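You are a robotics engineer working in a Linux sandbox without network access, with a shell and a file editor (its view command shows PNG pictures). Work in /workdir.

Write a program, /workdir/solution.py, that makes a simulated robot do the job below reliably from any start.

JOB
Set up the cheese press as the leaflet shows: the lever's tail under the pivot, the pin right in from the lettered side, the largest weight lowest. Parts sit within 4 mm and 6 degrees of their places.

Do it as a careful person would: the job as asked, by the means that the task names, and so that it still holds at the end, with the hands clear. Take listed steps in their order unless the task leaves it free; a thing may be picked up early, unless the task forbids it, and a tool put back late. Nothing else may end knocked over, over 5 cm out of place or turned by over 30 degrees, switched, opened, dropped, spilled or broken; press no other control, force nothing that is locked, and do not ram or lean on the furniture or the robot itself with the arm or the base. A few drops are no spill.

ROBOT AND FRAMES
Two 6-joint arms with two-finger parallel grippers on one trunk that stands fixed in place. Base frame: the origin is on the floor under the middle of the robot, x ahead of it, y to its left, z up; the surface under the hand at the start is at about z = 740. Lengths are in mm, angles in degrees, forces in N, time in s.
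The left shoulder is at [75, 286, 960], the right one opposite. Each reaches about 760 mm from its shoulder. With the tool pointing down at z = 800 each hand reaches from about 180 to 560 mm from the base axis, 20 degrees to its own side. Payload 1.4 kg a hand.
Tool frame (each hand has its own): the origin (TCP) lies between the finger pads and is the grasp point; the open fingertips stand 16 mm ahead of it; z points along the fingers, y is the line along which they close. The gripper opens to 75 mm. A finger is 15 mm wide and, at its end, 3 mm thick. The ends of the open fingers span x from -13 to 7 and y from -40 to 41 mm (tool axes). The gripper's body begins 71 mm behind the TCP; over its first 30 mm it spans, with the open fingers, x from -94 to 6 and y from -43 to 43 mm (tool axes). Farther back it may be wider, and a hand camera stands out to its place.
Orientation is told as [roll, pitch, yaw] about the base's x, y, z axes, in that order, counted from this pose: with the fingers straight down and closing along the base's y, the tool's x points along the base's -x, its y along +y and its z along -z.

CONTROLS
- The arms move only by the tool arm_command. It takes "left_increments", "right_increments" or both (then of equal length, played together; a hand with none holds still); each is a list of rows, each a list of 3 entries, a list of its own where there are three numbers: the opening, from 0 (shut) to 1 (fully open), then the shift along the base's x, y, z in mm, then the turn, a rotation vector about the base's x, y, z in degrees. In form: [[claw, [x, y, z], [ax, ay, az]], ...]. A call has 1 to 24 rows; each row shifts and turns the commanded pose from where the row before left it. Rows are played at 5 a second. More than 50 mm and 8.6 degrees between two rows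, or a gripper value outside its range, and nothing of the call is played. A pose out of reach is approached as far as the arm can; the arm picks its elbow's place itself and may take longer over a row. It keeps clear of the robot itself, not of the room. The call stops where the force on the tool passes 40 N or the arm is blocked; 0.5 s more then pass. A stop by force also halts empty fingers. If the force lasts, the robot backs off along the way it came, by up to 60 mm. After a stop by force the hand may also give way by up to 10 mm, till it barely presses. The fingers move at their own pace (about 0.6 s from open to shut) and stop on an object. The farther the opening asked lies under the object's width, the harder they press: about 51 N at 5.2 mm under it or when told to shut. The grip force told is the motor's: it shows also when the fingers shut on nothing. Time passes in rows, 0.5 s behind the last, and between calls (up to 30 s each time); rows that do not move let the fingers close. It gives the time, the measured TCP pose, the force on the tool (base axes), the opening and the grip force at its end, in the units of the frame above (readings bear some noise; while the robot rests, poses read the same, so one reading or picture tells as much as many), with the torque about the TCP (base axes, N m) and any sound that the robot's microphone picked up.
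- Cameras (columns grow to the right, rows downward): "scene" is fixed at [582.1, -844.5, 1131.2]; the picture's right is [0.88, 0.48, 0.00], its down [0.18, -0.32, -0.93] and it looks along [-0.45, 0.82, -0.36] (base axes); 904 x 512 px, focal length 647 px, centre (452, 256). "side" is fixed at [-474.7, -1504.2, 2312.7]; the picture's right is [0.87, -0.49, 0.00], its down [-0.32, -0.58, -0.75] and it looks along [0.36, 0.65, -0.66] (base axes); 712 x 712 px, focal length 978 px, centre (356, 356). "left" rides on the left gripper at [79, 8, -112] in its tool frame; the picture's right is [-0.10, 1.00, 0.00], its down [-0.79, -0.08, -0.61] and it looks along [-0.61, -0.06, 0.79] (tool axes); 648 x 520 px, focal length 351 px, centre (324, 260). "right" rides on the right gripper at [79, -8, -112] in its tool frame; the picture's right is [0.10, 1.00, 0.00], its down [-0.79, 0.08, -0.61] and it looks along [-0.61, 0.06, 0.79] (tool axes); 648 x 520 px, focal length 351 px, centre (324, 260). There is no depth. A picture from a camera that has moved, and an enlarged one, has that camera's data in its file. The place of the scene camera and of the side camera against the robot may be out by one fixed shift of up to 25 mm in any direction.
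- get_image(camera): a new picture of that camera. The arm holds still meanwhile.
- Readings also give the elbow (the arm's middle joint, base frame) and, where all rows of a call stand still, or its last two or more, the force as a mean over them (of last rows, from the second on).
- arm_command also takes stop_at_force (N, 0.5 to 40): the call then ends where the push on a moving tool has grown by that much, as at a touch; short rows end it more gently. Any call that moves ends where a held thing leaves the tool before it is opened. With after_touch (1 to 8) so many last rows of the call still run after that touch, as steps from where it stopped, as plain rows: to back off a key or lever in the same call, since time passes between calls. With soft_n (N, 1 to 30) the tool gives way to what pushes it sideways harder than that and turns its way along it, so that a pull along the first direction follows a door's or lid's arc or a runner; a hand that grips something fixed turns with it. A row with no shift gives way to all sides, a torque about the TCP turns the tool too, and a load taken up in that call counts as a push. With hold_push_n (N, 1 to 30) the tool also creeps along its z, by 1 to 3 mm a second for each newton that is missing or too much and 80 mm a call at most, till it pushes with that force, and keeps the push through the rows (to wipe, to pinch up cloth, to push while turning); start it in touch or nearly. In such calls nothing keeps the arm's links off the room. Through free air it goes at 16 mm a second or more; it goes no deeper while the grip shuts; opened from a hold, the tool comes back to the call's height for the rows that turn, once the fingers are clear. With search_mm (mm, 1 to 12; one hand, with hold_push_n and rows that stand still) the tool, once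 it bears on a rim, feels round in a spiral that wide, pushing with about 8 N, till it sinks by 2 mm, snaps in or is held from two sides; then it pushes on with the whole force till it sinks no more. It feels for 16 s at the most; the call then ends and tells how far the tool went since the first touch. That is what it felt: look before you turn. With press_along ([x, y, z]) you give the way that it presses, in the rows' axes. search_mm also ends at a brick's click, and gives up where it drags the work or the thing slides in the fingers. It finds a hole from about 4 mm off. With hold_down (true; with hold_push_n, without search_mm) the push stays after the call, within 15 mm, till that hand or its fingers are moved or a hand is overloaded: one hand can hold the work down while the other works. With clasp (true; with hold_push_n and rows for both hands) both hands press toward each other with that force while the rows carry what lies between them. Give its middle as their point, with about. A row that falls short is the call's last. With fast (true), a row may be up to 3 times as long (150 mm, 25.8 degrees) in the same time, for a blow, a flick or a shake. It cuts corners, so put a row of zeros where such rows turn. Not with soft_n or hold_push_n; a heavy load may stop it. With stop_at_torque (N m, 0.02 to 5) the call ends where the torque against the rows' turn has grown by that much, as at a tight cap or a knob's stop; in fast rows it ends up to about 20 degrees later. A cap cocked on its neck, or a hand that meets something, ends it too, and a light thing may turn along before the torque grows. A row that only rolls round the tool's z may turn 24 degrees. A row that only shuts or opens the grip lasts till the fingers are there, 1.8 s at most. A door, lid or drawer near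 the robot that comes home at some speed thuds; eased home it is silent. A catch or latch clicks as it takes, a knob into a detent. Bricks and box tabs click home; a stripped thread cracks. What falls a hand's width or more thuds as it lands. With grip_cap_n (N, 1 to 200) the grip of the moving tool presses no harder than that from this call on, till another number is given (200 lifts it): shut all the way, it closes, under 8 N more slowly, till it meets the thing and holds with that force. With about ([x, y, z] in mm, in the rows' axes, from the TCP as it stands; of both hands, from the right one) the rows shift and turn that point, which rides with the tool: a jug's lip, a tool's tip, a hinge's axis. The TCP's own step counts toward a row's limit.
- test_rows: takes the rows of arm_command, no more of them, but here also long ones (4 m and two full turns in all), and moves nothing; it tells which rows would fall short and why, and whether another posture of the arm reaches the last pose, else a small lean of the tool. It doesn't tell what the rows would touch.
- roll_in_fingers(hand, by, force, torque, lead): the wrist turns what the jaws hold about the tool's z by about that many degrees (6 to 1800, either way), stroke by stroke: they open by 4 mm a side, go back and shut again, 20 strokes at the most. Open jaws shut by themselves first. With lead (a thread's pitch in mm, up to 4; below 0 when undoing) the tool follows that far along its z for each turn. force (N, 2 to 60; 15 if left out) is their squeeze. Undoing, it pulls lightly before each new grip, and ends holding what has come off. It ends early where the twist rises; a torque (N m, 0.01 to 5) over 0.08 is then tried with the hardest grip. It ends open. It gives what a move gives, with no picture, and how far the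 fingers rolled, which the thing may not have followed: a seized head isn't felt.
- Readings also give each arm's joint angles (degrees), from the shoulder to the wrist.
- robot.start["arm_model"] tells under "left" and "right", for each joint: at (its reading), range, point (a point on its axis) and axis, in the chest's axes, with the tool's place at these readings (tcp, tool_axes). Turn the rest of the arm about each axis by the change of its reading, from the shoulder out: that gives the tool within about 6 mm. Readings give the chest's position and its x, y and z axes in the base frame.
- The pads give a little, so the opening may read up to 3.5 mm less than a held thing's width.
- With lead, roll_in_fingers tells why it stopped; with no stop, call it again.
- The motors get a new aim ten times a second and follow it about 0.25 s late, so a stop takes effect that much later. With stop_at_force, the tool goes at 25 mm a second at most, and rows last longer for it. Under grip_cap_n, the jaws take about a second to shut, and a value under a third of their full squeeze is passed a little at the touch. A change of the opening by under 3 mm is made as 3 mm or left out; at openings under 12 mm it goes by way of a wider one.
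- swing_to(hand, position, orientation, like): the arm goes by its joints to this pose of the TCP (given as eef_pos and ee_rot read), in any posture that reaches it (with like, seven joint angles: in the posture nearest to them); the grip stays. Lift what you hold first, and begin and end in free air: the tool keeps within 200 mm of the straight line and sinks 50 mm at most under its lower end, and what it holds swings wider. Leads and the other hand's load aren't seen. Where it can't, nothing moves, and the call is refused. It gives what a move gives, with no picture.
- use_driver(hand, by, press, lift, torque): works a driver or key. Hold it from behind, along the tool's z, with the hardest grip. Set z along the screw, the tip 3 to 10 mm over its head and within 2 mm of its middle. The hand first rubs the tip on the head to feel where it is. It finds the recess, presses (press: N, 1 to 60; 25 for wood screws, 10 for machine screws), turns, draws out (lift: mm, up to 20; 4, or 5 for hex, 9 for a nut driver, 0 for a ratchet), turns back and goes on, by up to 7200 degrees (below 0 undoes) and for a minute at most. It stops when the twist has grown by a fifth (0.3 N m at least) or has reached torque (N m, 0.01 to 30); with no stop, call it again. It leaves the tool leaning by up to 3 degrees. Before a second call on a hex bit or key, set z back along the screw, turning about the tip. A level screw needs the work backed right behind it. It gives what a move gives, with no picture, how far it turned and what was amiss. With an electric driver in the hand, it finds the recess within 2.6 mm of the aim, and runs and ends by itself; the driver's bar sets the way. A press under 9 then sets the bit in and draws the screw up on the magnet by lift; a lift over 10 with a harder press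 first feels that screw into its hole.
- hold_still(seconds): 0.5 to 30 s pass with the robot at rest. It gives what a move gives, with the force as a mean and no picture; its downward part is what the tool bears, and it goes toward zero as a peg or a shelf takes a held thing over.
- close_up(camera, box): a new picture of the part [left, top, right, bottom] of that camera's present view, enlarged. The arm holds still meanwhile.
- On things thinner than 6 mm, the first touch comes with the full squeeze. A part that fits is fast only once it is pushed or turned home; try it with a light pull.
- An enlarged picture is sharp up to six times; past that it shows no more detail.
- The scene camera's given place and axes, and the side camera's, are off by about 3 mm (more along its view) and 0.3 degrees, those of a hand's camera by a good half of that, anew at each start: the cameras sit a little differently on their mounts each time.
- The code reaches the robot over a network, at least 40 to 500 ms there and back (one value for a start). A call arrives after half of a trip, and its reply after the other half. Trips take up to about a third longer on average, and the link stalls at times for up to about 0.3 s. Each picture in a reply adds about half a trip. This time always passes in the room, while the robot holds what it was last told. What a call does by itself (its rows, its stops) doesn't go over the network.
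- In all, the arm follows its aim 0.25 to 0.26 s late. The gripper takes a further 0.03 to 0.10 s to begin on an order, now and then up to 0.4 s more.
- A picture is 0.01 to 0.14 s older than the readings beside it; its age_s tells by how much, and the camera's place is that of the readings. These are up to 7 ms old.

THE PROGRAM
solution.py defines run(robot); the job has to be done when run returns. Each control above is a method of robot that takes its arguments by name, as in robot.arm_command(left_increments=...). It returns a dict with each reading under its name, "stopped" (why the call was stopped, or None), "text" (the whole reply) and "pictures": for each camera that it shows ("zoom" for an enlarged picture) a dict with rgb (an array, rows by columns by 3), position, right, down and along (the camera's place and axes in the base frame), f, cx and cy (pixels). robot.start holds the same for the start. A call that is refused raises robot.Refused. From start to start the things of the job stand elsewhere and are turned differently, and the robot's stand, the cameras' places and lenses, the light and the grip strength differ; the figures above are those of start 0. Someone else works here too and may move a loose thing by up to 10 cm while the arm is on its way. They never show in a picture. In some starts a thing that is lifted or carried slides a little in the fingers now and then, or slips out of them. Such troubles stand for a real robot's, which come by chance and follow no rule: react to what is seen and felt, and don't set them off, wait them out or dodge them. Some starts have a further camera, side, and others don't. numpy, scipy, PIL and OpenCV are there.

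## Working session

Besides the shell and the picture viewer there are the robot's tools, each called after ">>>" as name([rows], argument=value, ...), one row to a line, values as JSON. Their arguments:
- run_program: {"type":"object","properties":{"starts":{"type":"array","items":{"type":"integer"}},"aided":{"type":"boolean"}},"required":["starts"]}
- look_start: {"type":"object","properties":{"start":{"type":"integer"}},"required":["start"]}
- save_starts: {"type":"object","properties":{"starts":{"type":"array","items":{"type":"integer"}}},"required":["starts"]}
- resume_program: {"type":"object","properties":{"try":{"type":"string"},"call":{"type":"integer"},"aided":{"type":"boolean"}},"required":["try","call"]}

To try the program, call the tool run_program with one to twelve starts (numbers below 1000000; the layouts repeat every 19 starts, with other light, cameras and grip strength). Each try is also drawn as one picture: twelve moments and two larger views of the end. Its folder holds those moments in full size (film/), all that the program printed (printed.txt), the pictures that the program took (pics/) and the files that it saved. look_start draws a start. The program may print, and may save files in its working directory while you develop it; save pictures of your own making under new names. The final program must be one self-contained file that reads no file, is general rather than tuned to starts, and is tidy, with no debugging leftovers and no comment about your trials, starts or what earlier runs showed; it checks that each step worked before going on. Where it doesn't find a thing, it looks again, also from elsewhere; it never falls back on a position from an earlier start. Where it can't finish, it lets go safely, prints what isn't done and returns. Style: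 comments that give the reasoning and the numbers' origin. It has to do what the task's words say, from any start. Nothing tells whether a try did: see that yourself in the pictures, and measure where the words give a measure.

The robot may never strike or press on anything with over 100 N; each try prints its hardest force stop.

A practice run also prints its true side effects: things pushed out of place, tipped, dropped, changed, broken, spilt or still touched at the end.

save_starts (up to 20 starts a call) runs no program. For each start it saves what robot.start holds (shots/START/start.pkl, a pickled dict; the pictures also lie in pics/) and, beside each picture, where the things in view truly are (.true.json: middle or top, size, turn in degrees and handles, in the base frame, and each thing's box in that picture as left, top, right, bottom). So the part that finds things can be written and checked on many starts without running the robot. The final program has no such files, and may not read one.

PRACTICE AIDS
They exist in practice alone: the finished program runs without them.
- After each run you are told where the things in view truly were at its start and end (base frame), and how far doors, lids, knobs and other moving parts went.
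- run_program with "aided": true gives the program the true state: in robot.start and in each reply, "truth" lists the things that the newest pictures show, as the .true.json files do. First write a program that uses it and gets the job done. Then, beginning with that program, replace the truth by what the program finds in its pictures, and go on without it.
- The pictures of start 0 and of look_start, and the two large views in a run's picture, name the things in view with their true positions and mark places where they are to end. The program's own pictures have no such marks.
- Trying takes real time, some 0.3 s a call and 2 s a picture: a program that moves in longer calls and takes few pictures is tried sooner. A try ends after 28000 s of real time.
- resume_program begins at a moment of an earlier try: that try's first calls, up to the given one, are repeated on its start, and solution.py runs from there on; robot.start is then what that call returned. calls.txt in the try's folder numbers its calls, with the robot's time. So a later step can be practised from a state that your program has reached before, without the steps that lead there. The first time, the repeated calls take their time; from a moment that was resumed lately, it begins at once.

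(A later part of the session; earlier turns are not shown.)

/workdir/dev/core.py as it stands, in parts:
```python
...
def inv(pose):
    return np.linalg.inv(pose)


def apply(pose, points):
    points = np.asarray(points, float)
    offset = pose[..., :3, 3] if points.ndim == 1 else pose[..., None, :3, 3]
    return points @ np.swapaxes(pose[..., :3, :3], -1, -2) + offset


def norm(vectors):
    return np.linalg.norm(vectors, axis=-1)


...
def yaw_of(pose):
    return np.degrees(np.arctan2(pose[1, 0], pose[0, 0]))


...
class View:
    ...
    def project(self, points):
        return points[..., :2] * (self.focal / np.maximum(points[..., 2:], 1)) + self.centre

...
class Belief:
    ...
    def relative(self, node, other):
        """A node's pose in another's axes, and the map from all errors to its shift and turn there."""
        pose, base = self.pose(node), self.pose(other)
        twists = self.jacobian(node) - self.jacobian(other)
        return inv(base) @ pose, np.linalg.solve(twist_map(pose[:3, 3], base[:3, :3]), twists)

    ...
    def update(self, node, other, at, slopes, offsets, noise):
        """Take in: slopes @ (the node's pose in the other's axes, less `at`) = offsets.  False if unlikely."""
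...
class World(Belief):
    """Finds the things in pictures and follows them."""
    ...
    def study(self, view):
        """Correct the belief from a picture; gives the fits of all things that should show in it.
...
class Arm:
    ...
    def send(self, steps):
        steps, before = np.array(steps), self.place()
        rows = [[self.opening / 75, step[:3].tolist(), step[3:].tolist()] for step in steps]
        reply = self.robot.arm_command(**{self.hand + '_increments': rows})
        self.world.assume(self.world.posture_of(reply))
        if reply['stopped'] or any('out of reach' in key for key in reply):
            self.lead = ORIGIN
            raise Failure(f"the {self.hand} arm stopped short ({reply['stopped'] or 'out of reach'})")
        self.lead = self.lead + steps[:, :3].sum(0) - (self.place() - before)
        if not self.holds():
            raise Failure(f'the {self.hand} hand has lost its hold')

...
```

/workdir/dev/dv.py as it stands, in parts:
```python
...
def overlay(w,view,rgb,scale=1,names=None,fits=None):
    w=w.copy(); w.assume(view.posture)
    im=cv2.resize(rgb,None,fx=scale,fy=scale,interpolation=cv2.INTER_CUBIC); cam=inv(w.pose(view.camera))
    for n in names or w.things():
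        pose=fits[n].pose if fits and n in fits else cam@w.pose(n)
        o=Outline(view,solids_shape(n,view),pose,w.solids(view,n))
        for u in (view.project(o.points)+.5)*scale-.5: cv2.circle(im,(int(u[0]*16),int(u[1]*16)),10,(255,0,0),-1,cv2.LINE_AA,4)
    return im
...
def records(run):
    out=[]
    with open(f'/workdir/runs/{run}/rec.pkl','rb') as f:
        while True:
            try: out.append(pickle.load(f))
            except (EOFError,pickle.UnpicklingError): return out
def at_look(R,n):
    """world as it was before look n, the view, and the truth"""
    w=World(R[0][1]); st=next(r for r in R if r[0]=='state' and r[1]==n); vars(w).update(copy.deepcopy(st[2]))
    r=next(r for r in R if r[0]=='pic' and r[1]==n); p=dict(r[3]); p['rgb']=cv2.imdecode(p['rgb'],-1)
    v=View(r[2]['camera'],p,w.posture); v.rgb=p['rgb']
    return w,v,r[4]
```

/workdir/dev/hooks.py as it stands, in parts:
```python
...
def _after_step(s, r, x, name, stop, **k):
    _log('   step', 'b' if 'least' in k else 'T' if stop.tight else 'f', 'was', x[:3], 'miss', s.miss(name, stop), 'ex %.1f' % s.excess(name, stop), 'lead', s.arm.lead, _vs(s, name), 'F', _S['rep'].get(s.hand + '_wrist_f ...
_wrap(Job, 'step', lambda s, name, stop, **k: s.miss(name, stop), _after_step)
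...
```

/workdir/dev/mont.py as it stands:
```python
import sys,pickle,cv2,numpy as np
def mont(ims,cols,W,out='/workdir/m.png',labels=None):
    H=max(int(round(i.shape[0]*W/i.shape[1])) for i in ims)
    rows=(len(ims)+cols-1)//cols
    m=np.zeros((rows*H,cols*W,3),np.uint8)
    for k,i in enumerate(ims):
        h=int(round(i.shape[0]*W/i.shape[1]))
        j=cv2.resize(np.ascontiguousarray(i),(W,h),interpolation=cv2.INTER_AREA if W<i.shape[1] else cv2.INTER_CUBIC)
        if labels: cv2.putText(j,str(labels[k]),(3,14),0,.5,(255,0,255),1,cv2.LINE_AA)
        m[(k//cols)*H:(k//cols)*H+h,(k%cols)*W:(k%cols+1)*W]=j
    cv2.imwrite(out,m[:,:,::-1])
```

View /workdir/m.png

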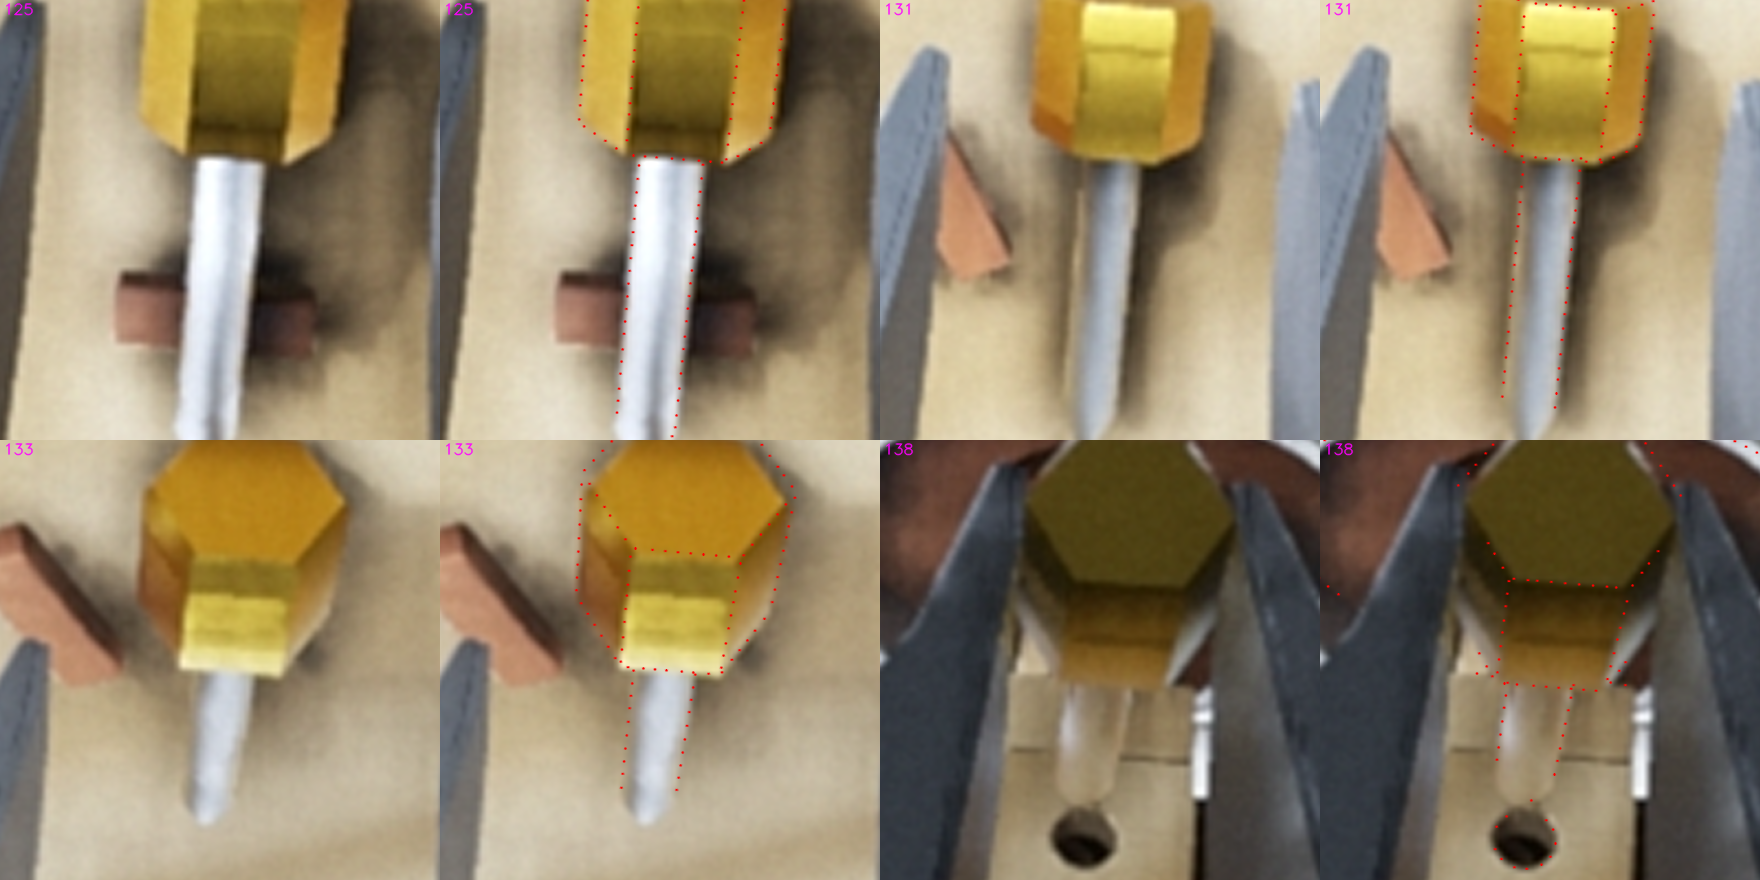

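```bash
cd /workdir/dev; cat calib.py calib2.py; grep -h "glance.*pin" ../runs/017_start[4579]/log.txt | wc -l; for s in 4 5 7 9; do grep "glance.*pin:0.[6-9][0-9] " ../runs/017_start$s/log.txt | awk '{printf "%s ", $4}' | sed 's/glance#//g'; echo; done
```

```text
"""collect: python3 calib.py out.pkl stride run...   (per picture normal equations with edge-group parameters)"""
import glob,sys,pickle,types
import numpy as np
files=sorted(glob.glob('/workdir/src/*.py'))
G=types.ModuleType('core'); sys.modules['core']=G; g=G.__dict__
exec(open(files[0]).read(),g)
exec('''
KEYS=[]
def gid(k):
    if k not in KEYS: KEYS.append(k)
    return KEYS.index(k)
_S=Shape
def rr(v): return tuple(float(round(x,1)) for x in v)
class Shape(_S):
    def __init__(s): _S.__init__(s); s.edges=np.zeros((0,14))
    def ring(s,radius,z,weight=1.0,at=UPRIGHT):
        p=circle(radius,z,s.FINE); R=at[:3,:3].T; n=len(p); sg=-1 if (z<0) else 1
        k=gid(('ring',radius,abs(z),weight,rr(abs(at[:3,3]))))
        s.edges=np.vstack([s.edges,np.c_[apply(at,p),unit(np.cross(Z,p))@R,np.full(n,weight),np.full(n,k),unit(p*[1,1,0])@R,np.tile(sg*Z@R,(n,1))]]); return s
    def line(s,a,b,weight,side=None):
        e=_S.line(s,a,b,weight); n=len(e); t=unit(b-a); m=(a+b)/2
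        if side: k,d1,d2=side; d2=np.linspace(-1,1,n)[:,None]*d1
        else:
            ax=[i for i in range(3) if i!=abs(t).argmax()]; E=np.diag([1,-1 if m[1]<0 else 1,1.]); d1,d2=E[ax[0]],np.tile(E[ax[1]],(n,1))
            k=gid(('line','xyz'[ax[0]]+'xyz'[ax[1]],rr([m[0],abs(m[1]),m[2]]),weight))
        return np.c_[e,np.full(n,k),np.tile(d1,(n,1)),d2]
    def edges_from(s,eye):
        edges=[s.edges]
        for at,r0,z0,r1,z1 in s.sides:
            x,y,z=apply(inv(at),eye); c=(r0+(r1-r0)*(z-z0)/(z1-z0))/max(np.hypot(x,y),1e-6)
            if abs(c)<1:
                for a in np.arctan2(y,x)+np.arccos(c)*np.array([1,-1]):
                    o=np.array([np.cos(a),np.sin(a),0])
                    edges.append(s.line(apply(at,r0*o+z0*Z),apply(at,r1*o+z1*Z),1.0,(gid(('side',r0,z0,z1)),at[:3,:3]@o,0)))
        return np.vstack(edges)
''',g)
for f in files[1:]: exec(open(f).read().replace("self.points, self.weights = points[keep], edges[keep, 6]","self.points, self.weights = points[keep], edges[keep, 6]; self.rows = edges[keep]"),g)
from dv import *
if __name__=='__main__':
  out=[]
  for run in sys.argv[3:]:
    R=records(run); nums=[r[1] for r in R if r[0]=='state']; cams={r[1]:r[2]['camera'] for r in R if r[0]=='pic'}
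    for i,n in enumerate(nums):
        if n not in cams or (i%int(sys.argv[2]) and cams[n]!='scene'): continue
        w,v,T=at_look(R,n); F=w.study(v); item=dict(run=run,n=n,cam=cams[n],things={})
        for name,f in F.items():
            if not f.taken or name=='leaflet': continue
            pose=f.pose; o=Outline(v,f.shape,pose,f.solids,700)
            if len(o.points)<10: continue
            noise=np.hypot(.5,.25*v.focal/np.median(o.points[:,2])); reach=3*max(1,noise/.8); px=v.project(o.points)
            off,clear=v.edge_near(px,o.normals,reach); wt=np.maximum(o.weights,.5)*clear/(1+(2.5*off/reach)**2)**2
            J=o.normal_slopes(); Rm=pose[:3,:3].T; u=(px-v.centre)/v.focal
            item['things'][name]=dict(pose=pose,J=J.astype('f4'),off=off,wt=wt/(1+wt.sum()/120)/noise**2,met=clear*np.exp(-(off/(2*noise))**2),
                keys=[KEYS[int(k)] for k in o.rows[:,7]],d=np.c_[(J[:,:3]*(o.rows[:,8:11]@Rm)).sum(1),(J[:,:3]*(o.rows[:,11:14]@Rm)).sum(1)],
                lens=np.c_[(o.normals*u).sum(1),(o.normals*u).sum(1)*(u*u).sum(1)]*v.focal/100,held=w.parent[name] in HANDS,truth=T.get(name),q=f.quality)
        out.append(item)
  pickle.dump(out,open(sys.argv[1],'wb'))
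from dv import *
import scipy.sparse as sp, scipy.sparse.linalg as sl, collections
np.set_printoptions(suppress=True,precision=2,linewidth=200)
D=[x for f in sys.argv[1].split(',') for x in pickle.load(open(f,'rb'))]
CEN={'base':[50,0,92.5],'pan':[0,0,9],'plate':[0,0,10],'mold':[0,0,34],'follower':[0,0,18],'plunger':[0,0,38],'lever':[49,0,37],'pin':[12,0,0],'left board':[0,0,9],'right board':[0,0,12],**{w:[0,0,7] for w in WEIGHTS}}
idx={}
def I(k,n):
    if k not in idx: idx[k]=np.arange(n)+I.n; I.n+=n
    return idx[k]
I.n=0; pose={}; prior={}; obs=[]; stat=collections.defaultdict(list)
for it in D:
    th={n:t for n,t in it['things'].items() if t['truth'] is not None}
    ref=next((n for n in ('base','right board','left board') if n in th),None)
    if not ref or len(th)<2: continue
    ck=(it['run'],it['n']); 
    err=lambda C:{n:norm(apply(C@t['pose'],CEN[n])-apply(t['truth'],CEN[n])) for n,t in th.items()}
    C=min((th[ref]['truth']@k@inv(th[ref]['pose']) for k in spin([0,180])),key=lambda C:np.median(list(err(C).values()))+np.mean(list(err(C).values()))/100)
    th={n:t for n,t in th.items() if err(C)[n]<7}
    if len(th)<2: continue
    pose[ck]=C; I(ck,6)
    for n,t in th.items():
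        tk=(ck,n) if t['held'] else (it['run'],n,tuple(t['truth'][:3,3].round()))
        if tk not in pose:
            pose[tk]=pose[ck]@t['pose']; prior[tk]=(n,t['truth'],t['held']); I(tk,6)
            if n in ROUND: pass
        P=np.zeros((len(t['off']),0)); keys=sorted(set(t['keys']),key=str); kk=np.array([keys.index(k) for k in t['keys']]); nm='board' if 'board' in n else n; nm=nm
        cols=np.concatenate([I((nm,k),2) for k in keys]+[I(('lens',it['cam']=='scene'),2)])
        P=np.concatenate([t['d']*(kk==i)[:,None] for i in range(len(keys))]+[t['lens']],1)
        for i,k in enumerate(keys): stat[nm,k].append((t['met'][kk==i].sum(),(kk==i).sum()))
        Q=np.linalg.qr(np.sqrt(t['wt'])[:,None]*np.c_[t['J'],P,t['off']],mode='r')[:-1]
        obs.append((ck,tk,n,t['pose'],Q,cols))
x=np.zeros(I.n); par=np.concatenate([v for k,v in idx.items() if k not in pose])
for rnd in range(4):
    r_,c_,v_,b=[],[],[],[]; res=[]
    def add(cols,A,y):
        r_.append(np.repeat(np.arange(len(y))+add.n,len(cols))); c_.append(np.tile(cols,len(y))); v_.append(A.ravel()); b.append(y); add.n+=len(y)
    add.n=0
    for ck,tk,n,at,Q,cols in obs:
        C,T=pose[ck],pose[tk]; rel=inv(C)@T
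        if n in ROUND: at=at@spin(angle_about(Z,X,(inv(at)@rel)[:3,0]))
        elif n=='pin' or n=='plunger' or 'board' in n: at=min((at@k for k in (likenesses(n) if 'board' not in n else spin([0,180]))),key=lambda a:norm(difference(a,rel)[3:]))
        M=inv(twist_map(T[:3,3],C[:3,:3])); JT=M@twist_map(T[:3,3],np.eye(3)); JC=-M@twist_map(C[:3,3],np.eye(3))
        y=Q[:,-1]-Q[:,:6]@difference(at,rel)-Q[:,6:-1]@x[cols]; s=norm(y[:6]); res.append((n,s)); k=1 if rnd==0 else 1/np.sqrt(1+(s/6)**2)
        add(np.r_[idx[ck],idx[tk],cols],k*np.c_[Q[:,:6]@JC,Q[:,:6]@JT,Q[:,6:-1]],k*y)
    pr=collections.defaultdict(list)
    for tk,(n,tr,held) in prior.items():
        T=pose[tk]; c=T[:3,:3]@CEN[n]; y=apply(tr,CEN[n])+[0,0,.5*(n=='base')]-T[:3,3]-c; A=np.c_[np.eye(3),np.radians(np.cross(np.eye(3),c).T)]
        flat=not held and tilt_of(T)<2.5 and n not in('pin','lever'); sd=np.array([.4,.4,.05 if flat and (n=='base' or tr[2,3]<751 and n!='plunger' and 'board' not in n) else .5])*np.sqrt(1+(norm(y)/1.5)**2*(rnd>0))*(2 if held else 1)
        add(idx[tk],A/sd[:,None],y/sd); pr[n].append(y)
        t=np.degrees(np.cross(T[:3,2],Z)); s=np.array([.1 if flat else 30]*2+[30.]); 
        if n in('base','lever') or 'board' in n: t[2]=(yaw_of(tr)-yaw_of(T)+90)%180-90; s[2]=.4
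        add(idx[tk][3:],np.diag(1/s),t/s)
    add(par,np.eye(len(par))/1.0,-x[par]/1.0)
    for k in (True,False):
        if 'nolens' in sys.argv and ('lens',k) in idx: add(idx['lens',k],np.eye(2)*1e3,-x[idx['lens',k]]*1e3)
    A=sp.csr_matrix((np.concatenate(v_),(np.concatenate(r_),np.concatenate(c_))),shape=(add.n,I.n)); A.eliminate_zeros(); H=(A.T@A+1e-6*sp.eye(I.n)).tocsc(); lu=sl.splu(H); dx=lu.solve(A.T@np.concatenate(b))
    for k in pose: pose[k]=nudged(pose[k],dx[idx[k]])
    x[par]+=dx[par]
print(len(D),'pics; resid',{n:round(float(np.median([s for m,s in res if m==n])),1) for n in CEN if any(m==n for m,s in res)})
print('truth resid rms',{n:np.sqrt(np.mean(np.square(v),0)).round(1).tolist() for n,v in pr.items()})
print('lens %',[(k,x[v]) for k,v in idx.items() if k[0]=='lens'])
hs=collections.defaultdict(list)
for tk,(n,tr,held) in prior.items():
    if not held: hs[n,round(tr[2,3]-740,1)].append(pose[tk][2,3]-740)
print('heights',{k:round(float(np.mean(v)),1) for k,v in sorted(hs.items())})
last=None
for (n,k),s in sorted(stat.items(),key=lambda e:str(e[0])):
    s=np.sum(s,0); i=idx[n,k]
    if s[1]<300 or len(sys.argv)>2 and sys.argv[2]!='nolens' and n not in sys.argv[2].split(','): continue
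    E=np.zeros((I.n,2)); E[i,[0,1]]=1; sd=np.sqrt(lu.solve(E)[i,[0,1]])
    if n!=last: print(n); last=n
    print('  ',' '.join(str(a).replace(' ','').replace('.0','') for a in k if a!=(0,0,0)),'| %dk met %.2f'%(s[1]/1000,s[0]/s[1]),' '.join('%+.1f%s'%(a,'?'*int(b>.25)) for a,b in zip(x[i],sd)))
41

650 726 
154 174 194 267 286 
140 159 
```

```bash
cd /workdir/dev; cat > t52.py <<'E'
from dv import *
ims=[];L=[]
for run,n in (('017_start9',140),('017_start5',650),('017_start7',154)):
    R=records(run); w,v,T=at_look(R,n); w.study(v)
    c=v.project(apply(w.relative('pin',v.camera)[0],[22,0,0])).astype(int); print(v.focal,v.size,c, norm(w.relative('pin',v.camera)[0][:3,3]))
    a=cv2.resize(v.rgb,None,fx=2,fy=2,interpolation=cv2.INTER_CUBIC); o=overlay(w,v,v.rgb,2)
    for im in (a,o): ims.append(np.pad(im,((400,400),(400,400),(0,0)))[2*c[1]+400-200:2*c[1]+400+200,2*c[0]+400-400:2*c[0]+400+400]); L.append(n)
mont(ims,2,800,labels=L)
E
python3 t52.py && echo ok
```

```text
3051.8 [904 512] [484 254] 958.8121077336481
1898.0 [904 512] [389 166] 1284.1974224055805
3031.1 [904 512] [479 257] 969.512866178137
ok
```

View /workdir/m.png

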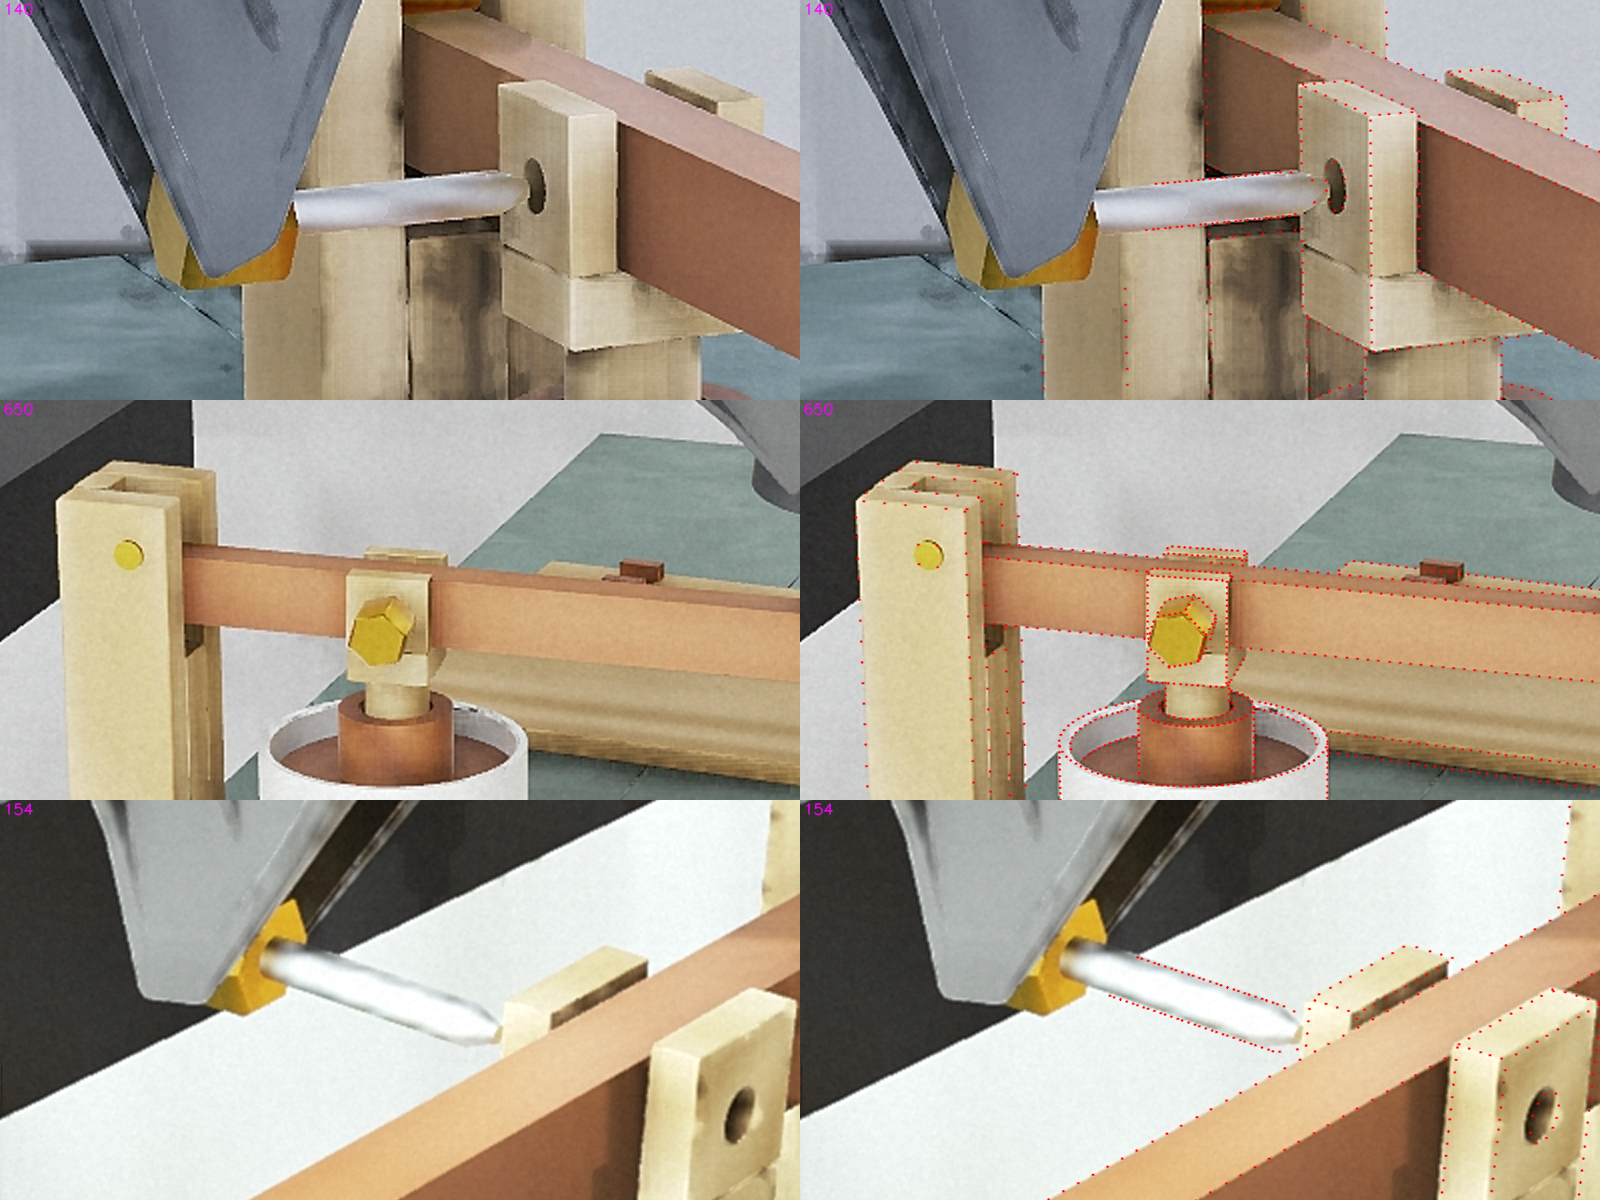

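```bash
cd /workdir/dev; cat > tr.py <<'E'
"""tr.py RUN a b name... : truth (base frame) and belief per picture"""
from dv import *
np.set_printoptions(suppress=True,precision=1,linewidth=220,floatmode='fixed')
R=records(sys.argv[1]); a,b=int(sys.argv[2]),int(sys.argv[3]); names=[n.replace('_',' ') for n in sys.argv[4:]]
S={r[1]:r for r in R if r[0]=='state'}; w=World(R[0][1]); last=None; B0=None
for r in R:
    if r[0]=='call': last=r
    if r[0]=='pic' and a<=r[1]<=b and r[1]+1 in S:
        T=r[4]; B=inv(T['base']); vars(w).update(S[r[1]+1][2]); B0=T['base'] if B0 is None else B0
        hand=[k for k in last[2] if 'increments' in k][0].split('_')[0]; d=np.sum([x[1] for x in last[2][hand+'_increments']],0)@B0[:3,:3]
        s=' '.join(f"{n[:3]} {(B@T[n])[:3,3].round().astype(int)}{yaw_of(B@T[n]):.0f} e{(w.relative(n,'base')[0][:3,3]-(B@T[n])[:3,3]).round().astype(int)}" for n in names)
        print(r[1],r[2]['camera'][0],'cmd',d.round().astype(int),'F',(np.array(last[3][hand+'_wrist_force'])@B0[:3,:3]).round().astype(int),s,'B',(inv(B0)@T['base'])[:2,3].round().astype(int))
E
python3 tr.py 017_start9 139 158 pin plunger lever | sed 's/  */ /g; s/\[ /[/g'; for s in 4 5 7; do grep -m1 -A400 "HOME lever" ../runs/017_start$s/log.txt | grep -m1 glance | cut -c1-40; done
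```

```text
139 r cmd [0 6 1] F [3 -4 -1] pin [1 -62 151]89 e[0 -1 1] plu [0 0 89]180 e[1 1 0] lev [3 1 138]-0 e[0 1 1] B [0 0]
140 s cmd [0 6 1] F [3 -4 -1] pin [1 -61 151]89 e[-1 0 0] plu [0 0 89]180 e[1 1 0] lev [3 1 138]-0 e[-1 0 1] B [0 0]
141 r cmd [-1 1 0] F [4 -5 -1] pin [0 -59 151]89 e[-1 8 0] plu [0 0 89]180 e[1 1 0] lev [3 1 138]-0 e[-1 0 1] B [0 0]
142 r cmd [0 8 0] F [5 -4 -1] pin [-1 -51 151]90 e[0 7 0] plu [0 0 89]180 e[1 1 0] lev [3 1 138]-0 e[-1 0 1] B [0 0]
143 r cmd [1 0 3] F [5 -5 -2] pin [-1 -49 152]92 e[0 5 -1] plu [-1 0 89]180 e[1 1 0] lev [2 1 138]-0 e[0 1 1] B [0 0]
144 r cmd [1 0 1] F [0 -1 0] pin [-1 -49 152]92 e[2 11 -1] plu [-1 0 89]180 e[1 1 0] lev [2 1 138]-0 e[0 1 1] B [0 0]
145 r cmd [1 7 1] F [4 -5 -2] pin [2 -44 154]93 e[0 7 -3] plu [-1 2 89]-178 e[1 -1 0] lev [2 3 139]3 e[0 -2 0] B [0 0]
146 r cmd [0 3 0] F [4 -6 -1] pin [2 -43 154]93 e[0 17 -3] plu [0 2 89]-178 e[0 -1 0] lev [1 4 139]3 e[1 -3 0] B [0 0]
147 r cmd [0 10 0] F [2 -4 -3] pin [2 -32 153]93 e[-1 12 -2] plu [0 3 89]-176 e[0 -1 0] lev [2 5 139]4 e[1 -3 0] B [0 0]
148 r cmd [0 8 1] F [5 -7 -4] pin [2 -26 153]94 e[0 7 -2] plu [0 5 89]-175 e[1 -2 0] lev [2 6 140]5 e[1 -4 -1] B [0 0]
149 r cmd [0 3 1] F [4 -7 -3] pin [2 -25 153]95 e[0 9 -2] plu [0 5 89]-175 e[1 -2 0] lev [2 6 140]5 e[1 -4 -1] B [0 0]
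150 r cmd [0 10 0] F [5 -9 -2] pin [3 -23 153]96 e[-1 6 -2] plu [0 5 89]-175 e[1 -2 0] lev [2 7 140]5 e[1 -5 -1] B [0 0]
151 r cmd [0 3 1] F [-3 -3 0] pin [3 -23 153]96 e[-1 6 -3] plu [0 5 89]-175 e[1 -1 0] lev [2 7 140]5 e[1 -5 -1] B [0 0]
152 r cmd [0 3 1] F [-5 1 3] pin [3 -22 153]96 e[-1 7 -2] plu [0 5 89]-175 e[1 -1 0] lev [2 7 139]5 e[1 -5 0] B [0 0]
153 r cmd [0 3 1] F [4 -12 -5] pin [3 -21 153]97 e[1 -27 1] plu [0 6 89]-175 e[1 -2 0] lev [1 8 139]5 e[2 -6 0] B [0 0]
154 r cmd [4 -37 6] F [-6 6 -2] pin [6 -52 156]96 e[0 -6 0] plu [2 -1 92]-177 e[0 4 -3] lev [2 -1 143]-0 e[1 4 -4] B [0 0]
155 r cmd [0 -11 2] F [-2 4 -2] pin [8 -63 159]97 e[-1 -2 -3] plu [2 1 89]-178 e[0 1 0] lev [3 0 138]-0 e[0 3 1] B [0 0]
156 r cmd [-1 -6 0] F [-4 5 0] pin [8 -72 159]97 e[-5 6 -6] plu [2 1 89]-178 e[0 0 0] lev [3 0 138]-0 e[0 3 1] B [0 0]
157 r cmd [-1 -1 -3] F [-2 3 0] pin [5 -74 157]97 e[0 8 -4] plu [2 1 89]-178 e[0 -1 0] lev [3 0 138]-0 e[0 3 1] B [0 0]
158 r cmd [0 3 -1] F [1 0 -2] pin [7 -73 158]96 e[-2 8 -4] plu [2 1 89]-178 e[0 -1 0] lev [3 0 138]-0 e[0 3 1] B [0 0]
1412 797.4 c354 glance#160 base:0.66 plu
1913 1078.1 c436 glance#197 base:0.70 mo
1054 585.2 c310 glance#137 base:0.51 lev
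```

```bash
cd /workdir/dev; for s in 4 5 7 9; do awk '/take lever/{f=1} /take pin/{f=0} f' ../runs/017_start$s/log.txt | grep -o "glance#[0-9]*\|bring\|take\|LEFT\|grip 0" | tr '\n' ' '; echo; done; cat > t53.py <<'E'
from dv import *
run=sys.argv[1]; R=records(run); ims=[]; L=[]
for n in map(int,sys.argv[2:]):
    w,v,T=at_look(R,n); f=w.study(v); a=cv2.resize(v.rgb,None,fx=4,fy=4,interpolation=cv2.INTER_CUBIC); o=overlay(w,v,v.rgb,4,['lever','plunger','base'])
    for p in ([-95,0,12],[0,0,12],[175,0,25]):
        c=(4*v.project(apply(w.relative('lever',v.camera)[0],p))).astype(int).clip(0,4*v.size)
        ims.append(np.pad(o,((220,220),(280,280),(0,0)))[c[1]:c[1]+440,c[0]:c[0]+560]); L.append(n)
mont(ims,3,560,labels=L)
E
```

```text
take grip 0 bring LEFT take grip 0 bring glance#117 glance#129 glance#135 LEFT 
take grip 0 bring glance#100 glance#110 glance#121 LEFT glance#129 take take take take take grip 0 take glance#151 take grip 0 bring LEFT take grip 0 bring glance#172 glance#179 glance#184 LEFT 
take grip 0 bring glance#98 glance#108 glance#114 LEFT 
take grip 0 bring glance#103 glance#112 glance#119 LEFT 
```

```bash
cd /workdir; ls; wc -l src/*.py
```

```text
build.py
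dev
m.png
pics
runs
shots
show_truth.py
solution.py
src
src_bak5
start0
  265 src/a_geometry.py
  170 src/b_models.py
   75 src/c_chain.py
  198 src/d_view.py
  179 src/e_belief.py
  153 src/f_world.py
  149 src/g_press.py
  174 src/h_planner.py
   81 src/i_arm.py
  354 src/j_job.py
 1798 total
```

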